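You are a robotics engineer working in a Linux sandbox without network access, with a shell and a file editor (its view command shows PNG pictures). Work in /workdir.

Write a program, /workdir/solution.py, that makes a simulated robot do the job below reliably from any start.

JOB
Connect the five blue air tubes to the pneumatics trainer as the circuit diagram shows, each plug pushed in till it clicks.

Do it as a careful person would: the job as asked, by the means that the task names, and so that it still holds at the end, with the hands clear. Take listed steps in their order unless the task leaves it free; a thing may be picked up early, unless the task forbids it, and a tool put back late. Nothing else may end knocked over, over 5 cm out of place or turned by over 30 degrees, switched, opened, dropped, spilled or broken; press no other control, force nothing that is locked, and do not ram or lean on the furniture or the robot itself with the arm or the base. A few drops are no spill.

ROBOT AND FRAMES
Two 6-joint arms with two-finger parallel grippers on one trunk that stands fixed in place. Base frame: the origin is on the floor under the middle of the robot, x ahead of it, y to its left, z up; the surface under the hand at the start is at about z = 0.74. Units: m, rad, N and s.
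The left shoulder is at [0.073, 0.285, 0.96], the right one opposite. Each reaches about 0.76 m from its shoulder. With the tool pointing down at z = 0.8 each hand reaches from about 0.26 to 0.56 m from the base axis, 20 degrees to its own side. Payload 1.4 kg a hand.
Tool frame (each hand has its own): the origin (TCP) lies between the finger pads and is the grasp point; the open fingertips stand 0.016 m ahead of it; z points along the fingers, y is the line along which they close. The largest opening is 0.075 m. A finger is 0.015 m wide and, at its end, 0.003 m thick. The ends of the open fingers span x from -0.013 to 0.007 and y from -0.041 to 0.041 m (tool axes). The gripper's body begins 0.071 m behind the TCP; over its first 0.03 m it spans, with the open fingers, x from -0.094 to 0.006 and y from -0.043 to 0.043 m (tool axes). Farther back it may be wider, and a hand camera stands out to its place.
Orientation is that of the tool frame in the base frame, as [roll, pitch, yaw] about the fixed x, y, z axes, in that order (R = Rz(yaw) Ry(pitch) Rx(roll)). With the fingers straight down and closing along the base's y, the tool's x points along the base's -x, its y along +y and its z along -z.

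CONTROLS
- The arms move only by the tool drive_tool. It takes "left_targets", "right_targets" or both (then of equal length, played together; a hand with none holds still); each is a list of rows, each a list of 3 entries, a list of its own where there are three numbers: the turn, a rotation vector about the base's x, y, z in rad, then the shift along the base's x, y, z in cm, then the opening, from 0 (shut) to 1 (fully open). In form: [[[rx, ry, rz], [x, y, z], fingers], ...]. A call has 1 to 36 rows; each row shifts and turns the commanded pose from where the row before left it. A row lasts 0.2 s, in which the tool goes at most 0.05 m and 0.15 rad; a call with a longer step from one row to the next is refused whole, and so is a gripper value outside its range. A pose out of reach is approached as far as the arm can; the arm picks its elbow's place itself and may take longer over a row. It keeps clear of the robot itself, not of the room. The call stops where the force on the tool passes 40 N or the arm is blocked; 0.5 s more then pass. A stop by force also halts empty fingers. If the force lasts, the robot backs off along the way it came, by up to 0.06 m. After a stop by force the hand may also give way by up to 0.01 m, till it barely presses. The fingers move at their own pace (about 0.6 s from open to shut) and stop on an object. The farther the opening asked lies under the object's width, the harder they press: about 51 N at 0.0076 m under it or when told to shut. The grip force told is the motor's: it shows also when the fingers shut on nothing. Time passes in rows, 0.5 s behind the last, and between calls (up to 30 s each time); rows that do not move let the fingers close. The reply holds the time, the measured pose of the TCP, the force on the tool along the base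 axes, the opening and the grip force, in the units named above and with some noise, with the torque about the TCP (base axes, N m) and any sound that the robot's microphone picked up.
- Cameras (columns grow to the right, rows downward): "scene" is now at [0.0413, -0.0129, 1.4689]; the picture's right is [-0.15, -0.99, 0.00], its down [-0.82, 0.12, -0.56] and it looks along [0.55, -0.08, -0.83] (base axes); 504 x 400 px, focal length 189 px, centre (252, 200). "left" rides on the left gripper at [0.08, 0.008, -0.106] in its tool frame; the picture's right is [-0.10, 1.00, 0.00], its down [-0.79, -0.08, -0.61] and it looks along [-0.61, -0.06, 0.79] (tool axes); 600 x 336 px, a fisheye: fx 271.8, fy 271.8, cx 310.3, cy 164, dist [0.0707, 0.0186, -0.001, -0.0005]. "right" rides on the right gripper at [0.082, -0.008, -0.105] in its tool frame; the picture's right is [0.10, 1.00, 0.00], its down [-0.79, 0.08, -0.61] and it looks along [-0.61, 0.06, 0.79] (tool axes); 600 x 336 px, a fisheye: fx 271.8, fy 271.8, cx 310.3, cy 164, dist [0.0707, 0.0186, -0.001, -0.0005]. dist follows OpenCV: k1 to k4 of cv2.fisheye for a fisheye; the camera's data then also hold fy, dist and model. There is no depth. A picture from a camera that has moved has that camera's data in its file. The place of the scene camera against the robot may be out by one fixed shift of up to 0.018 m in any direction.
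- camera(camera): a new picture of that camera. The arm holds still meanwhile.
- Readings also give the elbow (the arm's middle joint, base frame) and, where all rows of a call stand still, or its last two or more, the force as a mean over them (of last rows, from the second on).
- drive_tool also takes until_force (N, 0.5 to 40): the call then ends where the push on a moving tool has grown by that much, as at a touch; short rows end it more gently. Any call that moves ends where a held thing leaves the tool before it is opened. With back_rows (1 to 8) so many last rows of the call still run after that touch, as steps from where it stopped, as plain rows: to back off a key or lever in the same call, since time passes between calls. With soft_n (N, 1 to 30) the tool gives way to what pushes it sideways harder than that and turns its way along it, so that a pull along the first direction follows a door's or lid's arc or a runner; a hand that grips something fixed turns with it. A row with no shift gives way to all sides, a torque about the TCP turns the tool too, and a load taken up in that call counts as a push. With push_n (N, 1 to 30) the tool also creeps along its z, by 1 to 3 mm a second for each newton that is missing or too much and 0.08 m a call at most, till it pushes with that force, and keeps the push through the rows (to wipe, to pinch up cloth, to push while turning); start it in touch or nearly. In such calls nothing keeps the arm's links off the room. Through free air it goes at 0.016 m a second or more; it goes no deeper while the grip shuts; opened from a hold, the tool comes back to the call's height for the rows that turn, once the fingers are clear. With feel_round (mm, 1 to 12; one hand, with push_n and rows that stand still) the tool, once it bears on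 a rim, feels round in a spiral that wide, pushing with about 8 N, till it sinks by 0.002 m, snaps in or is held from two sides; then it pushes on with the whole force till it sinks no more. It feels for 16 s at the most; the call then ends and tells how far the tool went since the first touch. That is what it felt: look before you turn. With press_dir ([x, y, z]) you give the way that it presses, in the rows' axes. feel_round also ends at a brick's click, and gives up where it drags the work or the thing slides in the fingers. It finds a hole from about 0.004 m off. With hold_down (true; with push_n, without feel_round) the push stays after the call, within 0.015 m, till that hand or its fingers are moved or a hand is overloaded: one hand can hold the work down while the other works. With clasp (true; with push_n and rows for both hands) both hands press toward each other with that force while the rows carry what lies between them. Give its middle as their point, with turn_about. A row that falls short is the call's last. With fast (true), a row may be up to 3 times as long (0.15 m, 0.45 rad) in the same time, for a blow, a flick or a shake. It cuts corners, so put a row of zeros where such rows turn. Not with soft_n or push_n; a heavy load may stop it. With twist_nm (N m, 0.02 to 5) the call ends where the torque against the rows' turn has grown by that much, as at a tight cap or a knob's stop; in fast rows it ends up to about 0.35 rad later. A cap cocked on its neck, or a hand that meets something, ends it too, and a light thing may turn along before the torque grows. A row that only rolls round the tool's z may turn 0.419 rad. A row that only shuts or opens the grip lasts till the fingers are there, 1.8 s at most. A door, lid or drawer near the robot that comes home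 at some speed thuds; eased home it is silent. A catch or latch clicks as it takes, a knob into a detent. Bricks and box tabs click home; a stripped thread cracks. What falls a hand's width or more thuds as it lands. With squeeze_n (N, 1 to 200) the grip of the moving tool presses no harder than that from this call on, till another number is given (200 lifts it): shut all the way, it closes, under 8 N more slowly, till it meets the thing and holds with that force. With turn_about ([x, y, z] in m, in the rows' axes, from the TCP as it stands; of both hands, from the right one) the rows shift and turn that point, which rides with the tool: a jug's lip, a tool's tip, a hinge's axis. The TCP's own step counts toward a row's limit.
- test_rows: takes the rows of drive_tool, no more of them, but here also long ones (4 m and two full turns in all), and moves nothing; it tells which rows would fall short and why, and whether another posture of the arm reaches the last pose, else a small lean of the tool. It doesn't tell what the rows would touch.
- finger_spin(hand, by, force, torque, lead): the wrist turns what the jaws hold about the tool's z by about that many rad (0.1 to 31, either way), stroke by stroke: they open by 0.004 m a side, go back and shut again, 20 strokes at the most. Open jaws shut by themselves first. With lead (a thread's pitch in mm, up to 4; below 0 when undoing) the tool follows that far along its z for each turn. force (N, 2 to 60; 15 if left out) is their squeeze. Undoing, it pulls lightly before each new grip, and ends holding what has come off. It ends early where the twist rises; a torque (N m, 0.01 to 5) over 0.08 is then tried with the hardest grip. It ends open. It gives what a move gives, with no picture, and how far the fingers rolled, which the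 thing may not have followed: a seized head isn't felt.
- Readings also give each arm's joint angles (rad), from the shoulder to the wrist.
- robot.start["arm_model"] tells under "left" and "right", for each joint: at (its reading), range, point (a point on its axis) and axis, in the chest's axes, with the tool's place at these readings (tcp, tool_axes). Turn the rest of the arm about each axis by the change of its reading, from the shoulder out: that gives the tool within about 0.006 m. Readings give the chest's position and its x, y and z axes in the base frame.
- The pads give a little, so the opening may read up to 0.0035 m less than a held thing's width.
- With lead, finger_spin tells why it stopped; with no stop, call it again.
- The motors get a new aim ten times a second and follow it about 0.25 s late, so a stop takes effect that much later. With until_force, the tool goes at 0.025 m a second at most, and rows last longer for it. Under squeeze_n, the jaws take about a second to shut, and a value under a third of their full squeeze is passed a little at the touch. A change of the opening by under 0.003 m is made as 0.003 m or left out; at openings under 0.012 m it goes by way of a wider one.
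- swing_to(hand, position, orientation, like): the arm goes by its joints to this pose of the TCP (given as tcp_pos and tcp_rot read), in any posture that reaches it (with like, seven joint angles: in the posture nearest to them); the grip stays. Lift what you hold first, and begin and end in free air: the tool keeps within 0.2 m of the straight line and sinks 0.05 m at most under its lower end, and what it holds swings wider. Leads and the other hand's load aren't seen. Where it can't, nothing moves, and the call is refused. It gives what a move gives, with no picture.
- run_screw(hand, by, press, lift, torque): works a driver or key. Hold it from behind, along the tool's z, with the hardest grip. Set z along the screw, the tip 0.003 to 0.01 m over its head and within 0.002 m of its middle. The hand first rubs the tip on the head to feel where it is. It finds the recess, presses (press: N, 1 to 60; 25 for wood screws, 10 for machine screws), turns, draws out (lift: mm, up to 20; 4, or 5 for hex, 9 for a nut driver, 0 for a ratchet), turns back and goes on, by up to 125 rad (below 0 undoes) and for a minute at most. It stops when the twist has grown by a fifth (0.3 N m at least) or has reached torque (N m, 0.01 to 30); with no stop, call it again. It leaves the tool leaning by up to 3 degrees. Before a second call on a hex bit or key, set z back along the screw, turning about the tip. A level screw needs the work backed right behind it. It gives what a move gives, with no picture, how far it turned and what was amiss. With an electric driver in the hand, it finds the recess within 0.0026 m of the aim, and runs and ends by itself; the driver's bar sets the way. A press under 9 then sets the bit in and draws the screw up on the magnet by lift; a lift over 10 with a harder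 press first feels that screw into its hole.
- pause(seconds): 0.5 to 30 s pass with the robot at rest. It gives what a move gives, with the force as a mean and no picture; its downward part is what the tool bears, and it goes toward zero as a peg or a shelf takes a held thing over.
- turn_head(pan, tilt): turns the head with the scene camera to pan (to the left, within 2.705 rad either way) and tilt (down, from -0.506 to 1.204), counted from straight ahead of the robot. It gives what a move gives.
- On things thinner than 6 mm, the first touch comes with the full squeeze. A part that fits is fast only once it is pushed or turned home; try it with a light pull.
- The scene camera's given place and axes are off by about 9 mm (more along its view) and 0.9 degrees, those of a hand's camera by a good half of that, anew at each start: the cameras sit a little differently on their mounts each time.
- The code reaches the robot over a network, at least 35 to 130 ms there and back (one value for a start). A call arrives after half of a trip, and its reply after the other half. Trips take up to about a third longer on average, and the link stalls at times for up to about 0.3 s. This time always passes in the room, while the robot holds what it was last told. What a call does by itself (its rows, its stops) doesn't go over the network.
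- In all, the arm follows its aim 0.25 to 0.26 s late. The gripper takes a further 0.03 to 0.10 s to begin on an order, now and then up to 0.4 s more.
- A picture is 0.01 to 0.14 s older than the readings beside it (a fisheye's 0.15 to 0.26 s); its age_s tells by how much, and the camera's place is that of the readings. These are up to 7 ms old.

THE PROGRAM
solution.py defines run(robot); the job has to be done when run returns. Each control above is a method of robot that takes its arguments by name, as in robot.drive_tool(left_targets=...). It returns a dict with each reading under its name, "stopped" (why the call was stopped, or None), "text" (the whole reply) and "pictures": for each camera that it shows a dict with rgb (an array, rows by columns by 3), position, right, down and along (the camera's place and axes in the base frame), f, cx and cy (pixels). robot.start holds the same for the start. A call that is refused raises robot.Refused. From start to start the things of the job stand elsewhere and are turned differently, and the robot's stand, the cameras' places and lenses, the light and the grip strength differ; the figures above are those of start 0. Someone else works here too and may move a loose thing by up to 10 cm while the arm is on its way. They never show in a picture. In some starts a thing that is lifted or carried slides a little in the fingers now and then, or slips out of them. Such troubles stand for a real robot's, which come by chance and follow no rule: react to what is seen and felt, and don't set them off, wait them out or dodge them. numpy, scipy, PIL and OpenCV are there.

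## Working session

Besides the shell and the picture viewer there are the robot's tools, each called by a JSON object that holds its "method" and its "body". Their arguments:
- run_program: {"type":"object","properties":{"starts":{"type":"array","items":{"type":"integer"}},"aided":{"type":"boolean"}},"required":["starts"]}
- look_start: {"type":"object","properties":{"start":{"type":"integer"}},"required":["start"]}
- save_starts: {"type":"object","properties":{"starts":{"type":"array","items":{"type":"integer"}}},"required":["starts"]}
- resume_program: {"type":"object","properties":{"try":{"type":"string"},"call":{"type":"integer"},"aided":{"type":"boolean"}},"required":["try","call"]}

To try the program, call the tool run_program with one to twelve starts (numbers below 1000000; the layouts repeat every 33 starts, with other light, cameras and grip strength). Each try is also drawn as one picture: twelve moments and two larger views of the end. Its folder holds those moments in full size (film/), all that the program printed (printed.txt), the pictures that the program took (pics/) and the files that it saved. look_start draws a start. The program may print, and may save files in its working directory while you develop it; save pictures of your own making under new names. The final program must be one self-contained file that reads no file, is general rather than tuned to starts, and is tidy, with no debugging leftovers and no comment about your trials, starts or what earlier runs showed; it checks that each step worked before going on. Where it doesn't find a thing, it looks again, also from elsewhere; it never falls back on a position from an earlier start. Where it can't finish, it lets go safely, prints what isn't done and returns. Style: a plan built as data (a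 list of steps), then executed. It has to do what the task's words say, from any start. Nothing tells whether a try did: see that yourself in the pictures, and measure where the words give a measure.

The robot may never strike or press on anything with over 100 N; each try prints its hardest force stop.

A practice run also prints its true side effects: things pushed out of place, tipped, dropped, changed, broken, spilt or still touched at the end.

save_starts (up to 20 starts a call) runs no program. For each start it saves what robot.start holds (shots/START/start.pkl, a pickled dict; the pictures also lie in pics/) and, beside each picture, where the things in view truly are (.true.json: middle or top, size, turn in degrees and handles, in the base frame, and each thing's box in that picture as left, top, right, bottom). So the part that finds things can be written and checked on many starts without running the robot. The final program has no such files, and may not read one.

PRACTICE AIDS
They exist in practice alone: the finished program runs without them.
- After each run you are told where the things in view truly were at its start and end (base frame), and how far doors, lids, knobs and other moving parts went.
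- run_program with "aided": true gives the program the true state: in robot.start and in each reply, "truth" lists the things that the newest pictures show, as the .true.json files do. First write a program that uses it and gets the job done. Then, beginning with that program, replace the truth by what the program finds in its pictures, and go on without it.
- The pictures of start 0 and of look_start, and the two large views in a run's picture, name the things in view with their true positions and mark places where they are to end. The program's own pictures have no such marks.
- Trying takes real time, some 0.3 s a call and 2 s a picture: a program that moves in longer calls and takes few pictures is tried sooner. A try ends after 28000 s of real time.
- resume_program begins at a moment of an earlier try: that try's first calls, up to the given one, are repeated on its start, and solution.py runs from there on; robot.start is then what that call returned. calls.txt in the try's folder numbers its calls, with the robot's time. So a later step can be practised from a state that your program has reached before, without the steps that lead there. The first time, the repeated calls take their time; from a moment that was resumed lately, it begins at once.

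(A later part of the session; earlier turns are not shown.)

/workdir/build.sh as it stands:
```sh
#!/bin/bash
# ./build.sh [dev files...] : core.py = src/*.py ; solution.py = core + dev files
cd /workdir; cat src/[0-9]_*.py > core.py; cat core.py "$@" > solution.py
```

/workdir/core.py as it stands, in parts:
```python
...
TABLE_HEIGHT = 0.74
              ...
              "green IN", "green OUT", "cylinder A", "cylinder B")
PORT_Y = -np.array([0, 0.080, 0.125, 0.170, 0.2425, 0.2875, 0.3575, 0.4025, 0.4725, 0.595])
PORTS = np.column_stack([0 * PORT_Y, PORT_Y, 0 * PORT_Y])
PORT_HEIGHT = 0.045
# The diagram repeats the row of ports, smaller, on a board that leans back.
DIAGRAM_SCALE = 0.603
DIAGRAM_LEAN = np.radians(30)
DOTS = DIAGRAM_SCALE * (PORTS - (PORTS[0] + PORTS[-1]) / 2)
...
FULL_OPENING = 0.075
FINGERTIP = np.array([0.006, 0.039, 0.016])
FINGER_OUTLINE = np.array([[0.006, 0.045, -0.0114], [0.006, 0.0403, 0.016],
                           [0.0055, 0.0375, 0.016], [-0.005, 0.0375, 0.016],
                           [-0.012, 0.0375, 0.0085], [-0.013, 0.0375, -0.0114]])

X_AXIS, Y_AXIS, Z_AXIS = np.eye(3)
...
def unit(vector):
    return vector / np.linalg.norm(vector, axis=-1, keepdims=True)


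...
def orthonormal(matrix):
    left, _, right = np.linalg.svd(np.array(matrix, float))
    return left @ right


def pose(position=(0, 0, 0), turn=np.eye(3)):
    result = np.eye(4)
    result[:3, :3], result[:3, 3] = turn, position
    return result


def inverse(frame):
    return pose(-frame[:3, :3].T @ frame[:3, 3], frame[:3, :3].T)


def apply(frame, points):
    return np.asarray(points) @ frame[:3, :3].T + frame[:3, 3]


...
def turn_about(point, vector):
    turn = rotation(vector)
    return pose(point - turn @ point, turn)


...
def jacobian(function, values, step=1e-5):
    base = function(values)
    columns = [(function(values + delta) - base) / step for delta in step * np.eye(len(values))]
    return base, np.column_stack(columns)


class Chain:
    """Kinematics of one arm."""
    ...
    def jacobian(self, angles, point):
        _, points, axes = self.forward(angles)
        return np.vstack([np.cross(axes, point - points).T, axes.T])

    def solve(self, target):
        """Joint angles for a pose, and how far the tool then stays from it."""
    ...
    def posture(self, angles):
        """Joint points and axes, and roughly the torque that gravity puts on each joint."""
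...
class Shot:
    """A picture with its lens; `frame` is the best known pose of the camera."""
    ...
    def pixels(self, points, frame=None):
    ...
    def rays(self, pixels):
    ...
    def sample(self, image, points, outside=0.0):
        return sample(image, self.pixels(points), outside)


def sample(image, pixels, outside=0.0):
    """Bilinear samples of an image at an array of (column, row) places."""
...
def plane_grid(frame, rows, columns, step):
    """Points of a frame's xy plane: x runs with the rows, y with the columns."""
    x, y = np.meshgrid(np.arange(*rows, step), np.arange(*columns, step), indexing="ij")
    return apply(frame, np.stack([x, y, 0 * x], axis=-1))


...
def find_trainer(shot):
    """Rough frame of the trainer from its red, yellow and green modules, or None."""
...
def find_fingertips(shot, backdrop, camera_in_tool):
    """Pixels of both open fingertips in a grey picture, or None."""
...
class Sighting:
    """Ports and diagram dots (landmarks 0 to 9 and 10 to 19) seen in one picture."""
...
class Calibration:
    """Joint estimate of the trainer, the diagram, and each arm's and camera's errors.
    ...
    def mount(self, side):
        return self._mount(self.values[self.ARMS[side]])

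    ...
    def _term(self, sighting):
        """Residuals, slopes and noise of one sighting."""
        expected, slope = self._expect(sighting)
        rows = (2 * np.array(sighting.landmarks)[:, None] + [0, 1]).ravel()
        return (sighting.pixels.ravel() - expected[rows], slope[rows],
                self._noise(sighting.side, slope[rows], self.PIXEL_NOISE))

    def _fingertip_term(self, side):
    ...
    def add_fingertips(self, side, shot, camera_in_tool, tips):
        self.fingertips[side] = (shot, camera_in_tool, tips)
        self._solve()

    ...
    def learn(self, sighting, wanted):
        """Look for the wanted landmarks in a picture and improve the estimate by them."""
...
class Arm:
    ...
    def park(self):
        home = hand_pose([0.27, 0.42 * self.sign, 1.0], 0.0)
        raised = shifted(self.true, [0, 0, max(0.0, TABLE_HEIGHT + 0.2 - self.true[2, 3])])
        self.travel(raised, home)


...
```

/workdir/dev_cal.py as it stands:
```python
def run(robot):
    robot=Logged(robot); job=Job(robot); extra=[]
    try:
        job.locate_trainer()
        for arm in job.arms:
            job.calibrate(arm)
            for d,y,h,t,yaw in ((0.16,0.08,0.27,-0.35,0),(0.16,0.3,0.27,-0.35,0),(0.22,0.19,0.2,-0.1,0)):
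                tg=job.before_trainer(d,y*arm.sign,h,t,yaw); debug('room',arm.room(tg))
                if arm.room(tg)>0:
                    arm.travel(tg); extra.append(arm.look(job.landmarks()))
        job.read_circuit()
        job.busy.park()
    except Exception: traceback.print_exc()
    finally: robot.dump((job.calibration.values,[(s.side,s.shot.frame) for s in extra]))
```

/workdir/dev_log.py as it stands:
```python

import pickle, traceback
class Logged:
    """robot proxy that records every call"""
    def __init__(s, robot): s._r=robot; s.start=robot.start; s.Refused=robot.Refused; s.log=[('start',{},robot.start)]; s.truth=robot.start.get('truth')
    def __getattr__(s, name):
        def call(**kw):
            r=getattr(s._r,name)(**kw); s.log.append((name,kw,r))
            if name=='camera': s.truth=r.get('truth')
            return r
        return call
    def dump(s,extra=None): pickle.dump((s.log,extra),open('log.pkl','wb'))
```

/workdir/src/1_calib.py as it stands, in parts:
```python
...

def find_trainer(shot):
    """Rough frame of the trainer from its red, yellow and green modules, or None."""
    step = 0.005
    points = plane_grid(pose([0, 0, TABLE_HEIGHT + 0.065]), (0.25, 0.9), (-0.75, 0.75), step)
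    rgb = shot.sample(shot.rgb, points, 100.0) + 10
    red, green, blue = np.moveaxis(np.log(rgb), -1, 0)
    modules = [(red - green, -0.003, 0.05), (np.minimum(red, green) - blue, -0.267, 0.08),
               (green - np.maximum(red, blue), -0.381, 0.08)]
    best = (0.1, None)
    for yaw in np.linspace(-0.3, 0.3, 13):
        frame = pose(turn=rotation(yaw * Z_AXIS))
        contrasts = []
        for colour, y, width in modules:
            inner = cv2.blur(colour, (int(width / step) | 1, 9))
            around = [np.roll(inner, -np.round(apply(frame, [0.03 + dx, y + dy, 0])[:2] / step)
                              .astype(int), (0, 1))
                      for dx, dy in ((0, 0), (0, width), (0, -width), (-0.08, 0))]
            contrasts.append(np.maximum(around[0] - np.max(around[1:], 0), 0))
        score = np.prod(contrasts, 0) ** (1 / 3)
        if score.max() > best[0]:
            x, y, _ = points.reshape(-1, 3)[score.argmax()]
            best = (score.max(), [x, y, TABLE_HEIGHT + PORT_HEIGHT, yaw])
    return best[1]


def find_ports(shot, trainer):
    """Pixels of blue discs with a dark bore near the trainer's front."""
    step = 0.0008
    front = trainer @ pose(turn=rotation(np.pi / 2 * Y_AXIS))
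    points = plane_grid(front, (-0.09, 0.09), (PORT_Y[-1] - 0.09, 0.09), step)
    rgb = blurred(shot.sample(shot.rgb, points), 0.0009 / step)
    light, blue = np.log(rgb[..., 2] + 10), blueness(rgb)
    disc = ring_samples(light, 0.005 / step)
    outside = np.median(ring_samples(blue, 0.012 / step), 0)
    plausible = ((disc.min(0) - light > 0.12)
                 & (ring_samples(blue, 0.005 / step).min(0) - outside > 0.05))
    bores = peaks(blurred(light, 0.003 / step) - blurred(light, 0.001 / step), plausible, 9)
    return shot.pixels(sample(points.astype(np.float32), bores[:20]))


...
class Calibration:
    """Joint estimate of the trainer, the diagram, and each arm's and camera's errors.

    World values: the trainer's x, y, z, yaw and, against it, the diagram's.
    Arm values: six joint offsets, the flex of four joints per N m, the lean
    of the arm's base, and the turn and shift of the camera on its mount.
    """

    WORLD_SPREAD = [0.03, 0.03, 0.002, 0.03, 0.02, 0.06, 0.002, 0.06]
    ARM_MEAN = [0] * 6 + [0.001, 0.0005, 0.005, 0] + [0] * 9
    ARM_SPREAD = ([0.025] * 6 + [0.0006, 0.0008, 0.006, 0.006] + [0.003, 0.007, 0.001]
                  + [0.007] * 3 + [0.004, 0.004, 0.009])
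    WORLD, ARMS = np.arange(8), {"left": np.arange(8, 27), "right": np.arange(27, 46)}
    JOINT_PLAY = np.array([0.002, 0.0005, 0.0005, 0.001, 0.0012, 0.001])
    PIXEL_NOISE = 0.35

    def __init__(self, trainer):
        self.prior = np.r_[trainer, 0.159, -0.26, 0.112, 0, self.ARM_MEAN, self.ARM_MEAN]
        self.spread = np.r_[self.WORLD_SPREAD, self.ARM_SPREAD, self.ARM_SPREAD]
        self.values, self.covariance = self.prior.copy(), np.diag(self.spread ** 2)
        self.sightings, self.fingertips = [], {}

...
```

View /workdir/v/a.png

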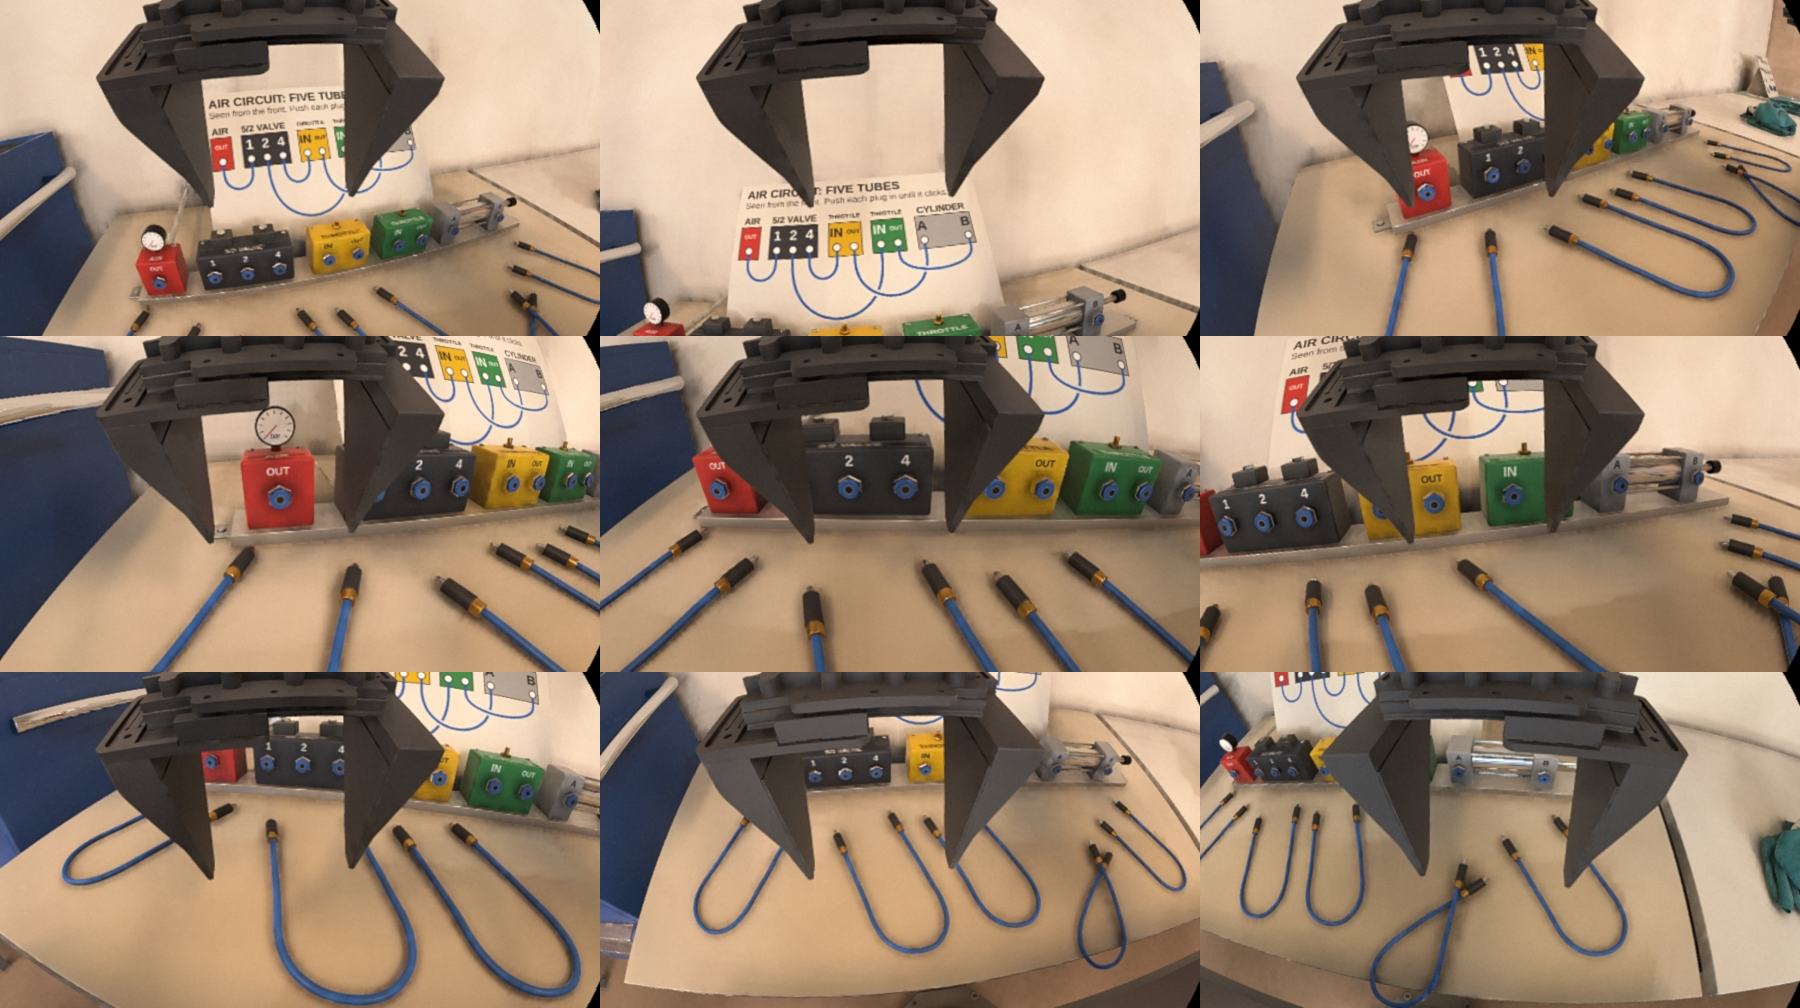

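View /workdir/v/b.png

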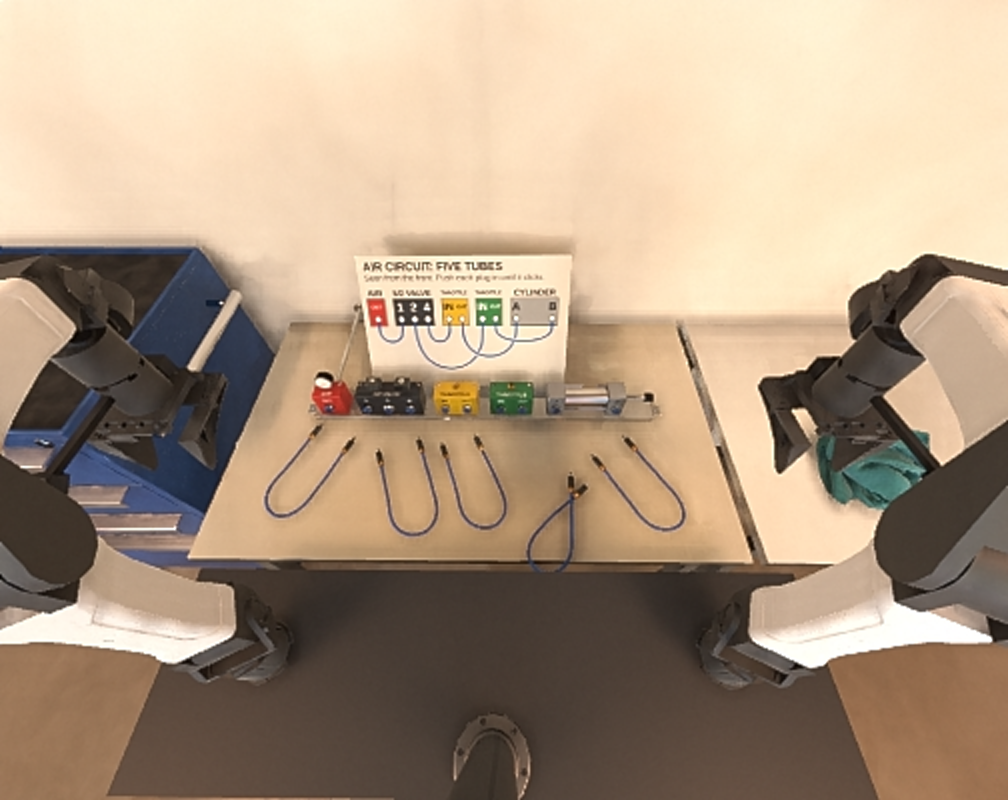

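```bash
cd /workdir; cat > t13.py <<'E'
# offline model selection on recorded sightings
import sys,pickle
from core import *
import core,lib
core.debug=lambda *a:None
np.set_printoptions(suppress=True,linewidth=190,precision=2)
def load(run,st):
    S=pickle.load(open(f'shots/{st}/start.pkl','rb'))
    chest=pose(S['chest position'],orthonormal(S['chest axes']).T)
    ch={h:Chain(S['arm_model'][h],chest) for h in('left','right')}
    L=pickle.load(open(f'runs/{run}/log.pkl','rb'))
    if isinstance(L,tuple):
        out=[];last=None
        for n,k,r in L[0]:
            if n=='camera': out.append(dict(cam=k['camera'],pic=r['pictures'][k['camera']],read=last))
            else: last=r
        L=out
    C=Calibration(find_trainer(Shot(L[0]['pic']))); back={}
    for l in L[1:]:
        h=l['cam']; sh=Shot(l['pic']); s=Sighting(h,sh,ch[h].posture(np.array(l['read'][h+'_joint angles'])[ch[h].live])); C.learn(s,np.ones(20,bool))
        tool=pose(l['read'][h+'_tcp_pos'],lib.Ro.from_euler('xyz',l['read'][h+'_tcp_rot']).as_matrix())
        if l['read'][h+'_opening']>0.07:
            back[h]=np.maximum(back.get(h,0),sh.rgb.mean(2)); cit=inverse(tool)@sh.read_frame
            tips=find_fingertips(sh,back[h],cit)
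            if tips is not None: C.add_fingertips(h,sh,cit,tips)
    for s in C.sightings: s.shot.rgb=None
    return C
if __name__=='__main__':
    pickle.dump([load('007_start28',28),load('007_start1',1),load('017_start4',4),load('017_start19',19)],open('/tmp/Cs.pkl','wb'))
E
python3 t13.py; cat > t14.py <<'E'
import sys,pickle
from core import *
np.set_printoptions(suppress=True,linewidth=190,precision=2)
Cs=pickle.load(open('/tmp/Cs.pkl','rb'))
# extra per arm: 6x3 link shifts, 6x3 link tilts(18), focal(1) ; shared: port dy(10), dot dy(10), dot dx(10), tip(3)
NA=37; blocks=[]
for C in Cs:
    rows=[]
    for s in C.sightings:
        r,J,N=C._term(s); arm=C.values[C.ARMS[s.side]]
        def f(e):
            P,A,tau=s.posture; err=arm[:6]+np.r_[0,arm[6:10],0]*tau; M=turn_about(P[0],arm[10:13])
            for j in range(6):
                if j==0: B=np.eye(3)
                else:
                    b=unit(np.cross(A[j],A[j-1]) if abs(A[j]@A[j-1])<0.9 else np.cross(A[j],P[j]-P[j-1])); B=np.array([A[j],b,np.cross(A[j],b)]).T
                M=M@pose(B@e[3*j:3*j+3])@turn_about(P[j],B@e[18+3*j:21+3*j])@turn_about(P[j],A[j]*err[j])
            cam=M@s.shot.read_frame@C.mount(s.side); g=e[NA:]
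            Lm=np.vstack([apply(C.trainer,PORTS+np.outer(g[:10],Y_AXIS)),apply(C.board,DOTS+np.outer(g[10:20],Y_AXIS)+np.outer(g[20:30],X_AXIS))])[s.landmarks]
            u=s.shot.pixels(Lm,cam); return (s.shot.centre+(u-s.shot.centre)*(1+e[36])).ravel()
        _,E=jacobian(f,np.zeros(NA+33)); W=np.linalg.inv(np.linalg.cholesky(N)); rows.append((s.side,W@r,W@J,W@E))
    for h in C.fingertips:
        r,J,N=C._fingertip_term(h); sh,cit,_=C.fingertips[h]
        def f(e):
            u=sh.pixels((FINGERTIP+e[-3:])*[[1,-1,1],[1,1,1]],cit@C.mount(h)); return (sh.centre+(u-sh.centre)*(1+e[36])).ravel()
        _,E=jacobian(f,np.zeros(NA+33)); rows.append((h,r/0.35,J/0.35,E/0.35))
    blocks.append(rows)
n=46+2*NA; tot=len(Cs)*n+33; H=np.zeros((tot,tot)); g=np.zeros(tot); rr=0
for c,(C,rows) in enumerate(zip(Cs,blocks)):
    for h,r,J,E in rows:
        A=np.zeros((len(r),tot)); A[:,c*n:c*n+46]=J; o=c*n+46+(NA if h=='right' else 0); A[:,o:o+NA]=E[:,:NA]; A[:,-33:]=E[:,NA:]
        r=r+J@(C.values-C.prior); H+=A.T@A; g+=A.T@r; rr+=r@r
def ev(name,ea,sh,spread=None,show=False):
    sp=Cs[0].spread if spread is None else spread
    s=np.r_[np.tile(np.r_[sp,ea,ea],len(Cs)),sh]; M=np.eye(tot)+s[:,None]*H*s; z=np.linalg.solve(M,s*g); x=s*z
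    print(name,round(-0.5*(rr-z@(s*g))-0.5*np.linalg.slogdet(M)[1],1),'yaw',np.array([C.prior[3]+x[c*n+3] for c,C in enumerate(Cs)])*1e3,'z',np.array([C.prior[2]+x[c*n+2] for c,C in enumerate(Cs)])*1e3)
    if show:
        print('ports',x[-33:-23]*1e3,'\ndots y',x[-23:-13]*1e3,'\ndots x',x[-13:-3]*1e3,'tip',x[-3:]*1e3)
        for c,C in enumerate(Cs):
            v=C.prior+x[c*n:c*n+46]; print(v[:8]*1e3)
            for k in (0,1): print('   ',v[8+19*k:27+19*k]*1e3,(x[c*n+46+k*NA:c*n+46+(k+1)*NA]*1e3)[ea>0])
def E(**k):
    e=np.zeros(NA)
    for a,v in k.items(): e[dict(base=slice(0,3),link=slice(3,18),tilt=slice(21,36),f=slice(36,37))[a]]=v
    return e
Z=np.zeros(33); SH=np.r_[[0.001]*10,[0.001]*20,[0.001,0.0005,0]]
ev('none',E(),Z); ev('shared',E(),SH)
for k in (dict(base=.002),dict(base=.005),dict(link=.001),dict(link=.003),dict(tilt=.003),dict(f=.005),dict(f=.015),dict(base=.004,link=.001),dict(base=.004,f=.005),dict(base=.004,tilt=.003),dict(link=.002,f=.005,tilt=.003)): ev(str(k),E(**k),SH)
ev('show',E(base=.004,f=.005),SH,show=True)
E
python3 t14.py
```

```text
none -1399.7 yaw [  4.85 -25.6  -20.01  12.44] z [783.01 782.44 781.8  784.13]
shared -1221.4 yaw [  8.06 -22.03 -14.44  15.03] z [782.68 781.77 781.95 784.73]
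{'base': 0.002} -1217.1 yaw [  8.53 -19.8  -12.92  14.23] z [783.27 782.24 782.53 784.74]
{'base': 0.005} -1221.5 yaw [ 7.02 -9.89 -9.67  8.73] z [784.09 783.63 783.73 784.85]
{'link': 0.001} -1228.3 yaw [ 10.82 -21.95 -13.4   15.41] z [783.03 781.78 782.54 784.6 ]
{'link': 0.003} -1268.5 yaw [ 12.27 -21.06 -11.24  15.51] z [783.64 782.89 783.68 784.71]
{'tilt': 0.003} -1230.3 yaw [  7.64 -22.76 -15.15  14.2 ] z [782.68 781.85 782.04 784.77]
{'f': 0.005} -1231.1 yaw [  7.99 -21.74 -13.98  15.14] z [782.69 781.76 781.94 784.85]
{'f': 0.015} -1239.5 yaw [  7.99 -21.73 -13.9   15.15] z [782.69 781.77 781.94 784.87]
{'base': 0.004, 'link': 0.001} -1234.1 yaw [  8.62 -12.26  -9.93  10.5 ] z [783.96 783.31 783.65 784.8 ]
{'base': 0.004, 'f': 0.005} -1228.6 yaw [  7.54 -13.   -10.59  10.51] z [783.86 783.23 783.38 784.87]
{'base': 0.004, 'tilt': 0.003} -1232.1 yaw [  6.7  -13.99 -11.85   9.8 ] z [783.85 783.3  783.43 784.85]
{'link': 0.002, 'f': 0.005, 'tilt': 0.003} -1268.3 yaw [ 10.87 -22.31 -12.94  14.44] z [783.26 782.44 783.17 784.65]
show -1228.6 yaw [  7.54 -13.   -10.59  10.51] z [783.86 783.23 783.38 784.87]
ports [ 0.66  0.43  0.35  0.26  0.19  0.13  0.11  0.09 -0.38 -1.81] 
dots y [-0.44 -0.36 -0.19 -0.09  0.15  0.25  0.37  0.24  0.23 -0.18] 
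dots x [-0.11 -0.03 -0.01  0.02  0.02  0.04  0.03  0.11 -0.08 -0.01] tip [-0.61  0.48 -0.  ]
[ 533.52  309.53  783.86    7.54  158.01 -257.99  112.09   24.56]
    [ -2.4    2.37   1.35  21.22  18.12 -23.29   0.8    0.31   4.08   0.71   0.38  -7.14   0.     8.04  -2.52   0.94   1.47  -2.97 -16.94] [ 0.21 -0.92  1.22 -0.33]
    [ 13.06  -7.4   11.22 -24.53   7.56  14.94   0.67   0.32   6.41   4.48  -2.04   0.74   0.02   6.75   0.14  -8.97   0.03  -2.22   2.37] [-0.71  1.05  3.31 -0.7 ]
[ 491.8   300.02  783.23  -13.    156.83 -263.24  111.61   32.1 ]
    [ 14.34   5.41   7.19 -40.18  16.09  45.39   0.99   0.31   2.85  -0.21   0.53  -7.24  -0.02   4.73  -0.42  -3.36   2.48  -0.18  -6.43] [-2.98  0.44  4.7  -0.4 ]
    [ -5.14  -3.74  13.67   6.48  15.27  43.5    0.81   0.43   4.28   2.28   1.76  -3.37  -0.01  -7.19   3.79   2.93   5.08  -0.46 -11.66] [ 2.72 -0.36  2.4   0.71]
[ 485.53  350.02  783.38  -10.59  155.09 -283.51  111.32   15.8 ]
    [12.16 10.54 -4.69  2.84 14.62 40.31  1.19  0.81  6.62  3.86 -0.79 -8.87 -0.02 -5.64 -1.68 -3.12 -4.17  0.48 -6.27] [-0.73  0.19  2.99 -0.87]
    [ -4.42  13.15   1.72  25.6    5.86 -36.38   0.16   0.3    9.35  -5.02   2.25  -1.93  -0.01  -7.92   4.48  -3.43   2.13   2.89  -1.91] [ 1.13 -0.    3.49 -0.16]
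[ 486.36  208.86  784.87   10.51  155.23 -315.67  113.11  -27.48]
    [-18.99   4.21  -4.97  26.46 -17.7    4.7    0.36  -0.04   6.85   3.52   1.42  -3.87   0.03  -0.98  -0.98   0.53  -4.84  -4.5    3.97] [ 1.45  0.3  -0.78  2.53]
    [ 13.85 -11.7    4.81 -27.25  17.07  58.38   0.81  -0.21   8.36   7.67   0.     2.89   0.02  -7.15  17.84   0.74   8.53  -1.13   0.66] [-1.83 -0.36  1.29  0.57]
```

```bash
cd /workdir; python3 - <<'E'
s=open('src/0_base.py').read()
s=s.replace("[0, 0.080, 0.125, 0.170, 0.2425, 0.2875, 0.3575, 0.4025, 0.4725, 0.595]","[0, 0.080, 0.125, 0.170, 0.243, 0.288, 0.358, 0.403, 0.4735, 0.5975]").replace("DIAGRAM_SCALE = 0.603","DIAGRAM_SCALE = 0.6015")
s=s.replace("FINGERTIP = np.array([0.006, 0.039, 0.016])","FINGERTIP = np.array([0.0055, 0.0394, 0.016])")
s=s.replace("""[[0.006, 0.045, -0.0114], [0.006, 0.0403, 0.016],
                           [0.0055, 0.0375, 0.016], [-0.005, 0.0375, 0.016],
                           [-0.012, 0.0375, 0.0085], [-0.013, 0.0375, -0.0114]]""","""[[0.0055, 0.0454, -0.0114], [0.0055, 0.0407, 0.016],
                           [0.005, 0.0379, 0.016], [-0.0055, 0.0379, 0.016],
                           [-0.0125, 0.0379, 0.0085], [-0.0135, 0.0379, -0.0114]]""")
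open('src/0_base.py','w').write(s)
s=open('src/1_calib.py').read()
a=s.index('def find_trainer'); b=s.index('def find_ports')
s=s[:a]+'''def find_trainer(shot):
    """Rough place of the air port from the red, yellow and green modules, or None."""
    step = 0.005
    points = plane_grid(pose([0, 0, TABLE_HEIGHT + 0.065]), (0.25, 0.9), (-0.75, 0.75), step)
    red, green, blue = np.moveaxis(np.log(shot.sample(shot.rgb, points, 100.0) + 10), -1, 0)
    modules = [(red - green, -0.003, 0.05), (np.minimum(red, green) - blue, -0.267, 0.08),
               (green - np.maximum(red, blue), -0.381, 0.08)]
    score = 1.0
    for colour, y, width in modules:
        smooth = cv2.blur(colour, (int(width / step) | 1, 9))
        inside, *around = [np.roll(smooth, (-round((0.02 + dx) / step), -round((y + dy) / step)), (0, 1))
                           for dx, dy in ((0, 0), (0, width), (0, -width), (-0.08, 0))]
        score = score * np.cbrt(np.maximum(inside - np.max(around, 0), 0))
    if score.max() < 0.15:
        return None
    x, y, _ = points.reshape(-1, 3)[score.argmax()]
    return np.array([x, y, TABLE_HEIGHT + PORT_HEIGHT])


'''+s[b:]
s=s.replace("WORLD_SPREAD = [0.03, 0.03, 0.002, 0.03,","WORLD_SPREAD = [0.03, 0.03, 0.002, 0.012,").replace("np.r_[trainer, 0.159, -0.26, 0.112, 0,","np.r_[air_port, 0, 0.157, -0.28, 0.112, 0,").replace("def __init__(self, trainer):\n        self.prior","def __init__(self, air_port):\n        self.prior")
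open('src/1_calib.py','w').write(s)
s=open('dev_cal.py').read()
s=s.replace("((0.16,0.08,0.27,-0.35,0),(0.16,0.3,0.27,-0.35,0),(0.22,0.19,0.2,-0.1,0))","((0.22,0.3,0.2,-0.1,0),(0.2,0.25,0.2,0.3,0),(0.2,0.07,0.2,0.3,0),(0.22,0.1,0.2,-0.1,0))")
s=s.replace("job.busy.park()","job.busy.park(); robot.camera(camera='scene')")
open('dev_cal.py','w').write(s)
E
./build.sh dev_log.py dev_cal.py; python3 t13.py; python3 t14.py | grep -A3 -E "^(none|shared|show)" | cut -c1-200; cat > t15.py <<'E'
import pickle
from core import *
import lib
np.set_printoptions(suppress=True,linewidth=190,precision=4)
C=pickle.load(open('/tmp/Cs.pkl','rb'))[2]
sh,cit,_=C.fingertips['left']; sh.frame=cit@C.mount('left'); c=sh.frame[:3,3]
for pts,ax,val in (([(213,207),(196,182),(165,150),(96,77),(110,57),(145,35),(143,5),(268,72),(270,45),(345,42)],0,0.0055),([(351,195),(365,168),(392,140),(444,78),(400,18)],0,0.0055),([(214,195),(208,140),(203,80)],1,0.0379),([(347,185),(345,120),(345,42)],1,-0.0379)):
    d=sh.rays([599,335]-np.array(pts,float)); print(c+d*((val-c[ax])/d[:,ax])[:,None])
E
python3 t15.py
```

```text
none -1302.7 yaw [  8.21 -21.53 -13.99  15.81] z [782.59 781.44 781.97 784.79]
shared -1297.2 yaw [  8.16 -21.36 -14.14  14.86] z [782.77 781.75 782.06 784.83]
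{'base': 0.002} -1291.8 yaw [  7.76 -18.25 -11.42  12.71] z [783.29 782.25 782.59 784.82]
{'base': 0.005} -1295.9 yaw [ 4.66 -9.67 -6.7   5.85] z [784.1  783.63 783.76 784.89]
{'link': 0.001} -1302.3 yaw [ 11.17 -21.33 -12.98  15.2 ] z [783.11 781.8  782.68 784.66]
--
show -1302.5 yaw [  5.58 -11.96  -7.86   7.74] z [783.89 783.23 783.41 784.94]
ports [ 0.17 -0.07 -0.16 -0.26  0.16  0.08  0.04  0.01  0.01 -0.  ] 
dots y [-0.31 -0.38 -0.26 -0.29  0.18  0.18  0.15  0.04  0.22  0.47] 
dots x [-0.08 -0.05 -0.03 -0.05  0.04  0.11  0.05  0.1  -0.09 -0.02] tip [-0.27  0.15 -0.  ]
[[ 0.0055  0.038   0.0162]
 [ 0.0055  0.0412 -0.0078]
 [ 0.0055  0.0486 -0.0316]
 [ 0.0055  0.0618 -0.0702]
 [ 0.0055  0.0534 -0.0764]
 [ 0.0055  0.0393 -0.0815]
 [ 0.0055  0.0371 -0.0905]
 [ 0.0055  0.0032 -0.0643]
 [ 0.0055  0.0022 -0.0739]
 [ 0.0055 -0.0211 -0.0744]]
[[ 0.0055 -0.0391  0.0146]
 [ 0.0055 -0.0416 -0.0093]
 [ 0.0055 -0.0502 -0.0284]
 [ 0.0055 -0.0628 -0.0617]
 [ 0.0055 -0.0377 -0.0833]]
[[-0.0023  0.0379  0.0159]
 [-0.0228  0.0379 -0.0076]
 [-0.0437  0.0379 -0.0328]]
[[-0.0007 -0.0379  0.0135]
 [-0.0254 -0.0379 -0.0136]
 [-0.0465 -0.0379 -0.0497]]
```

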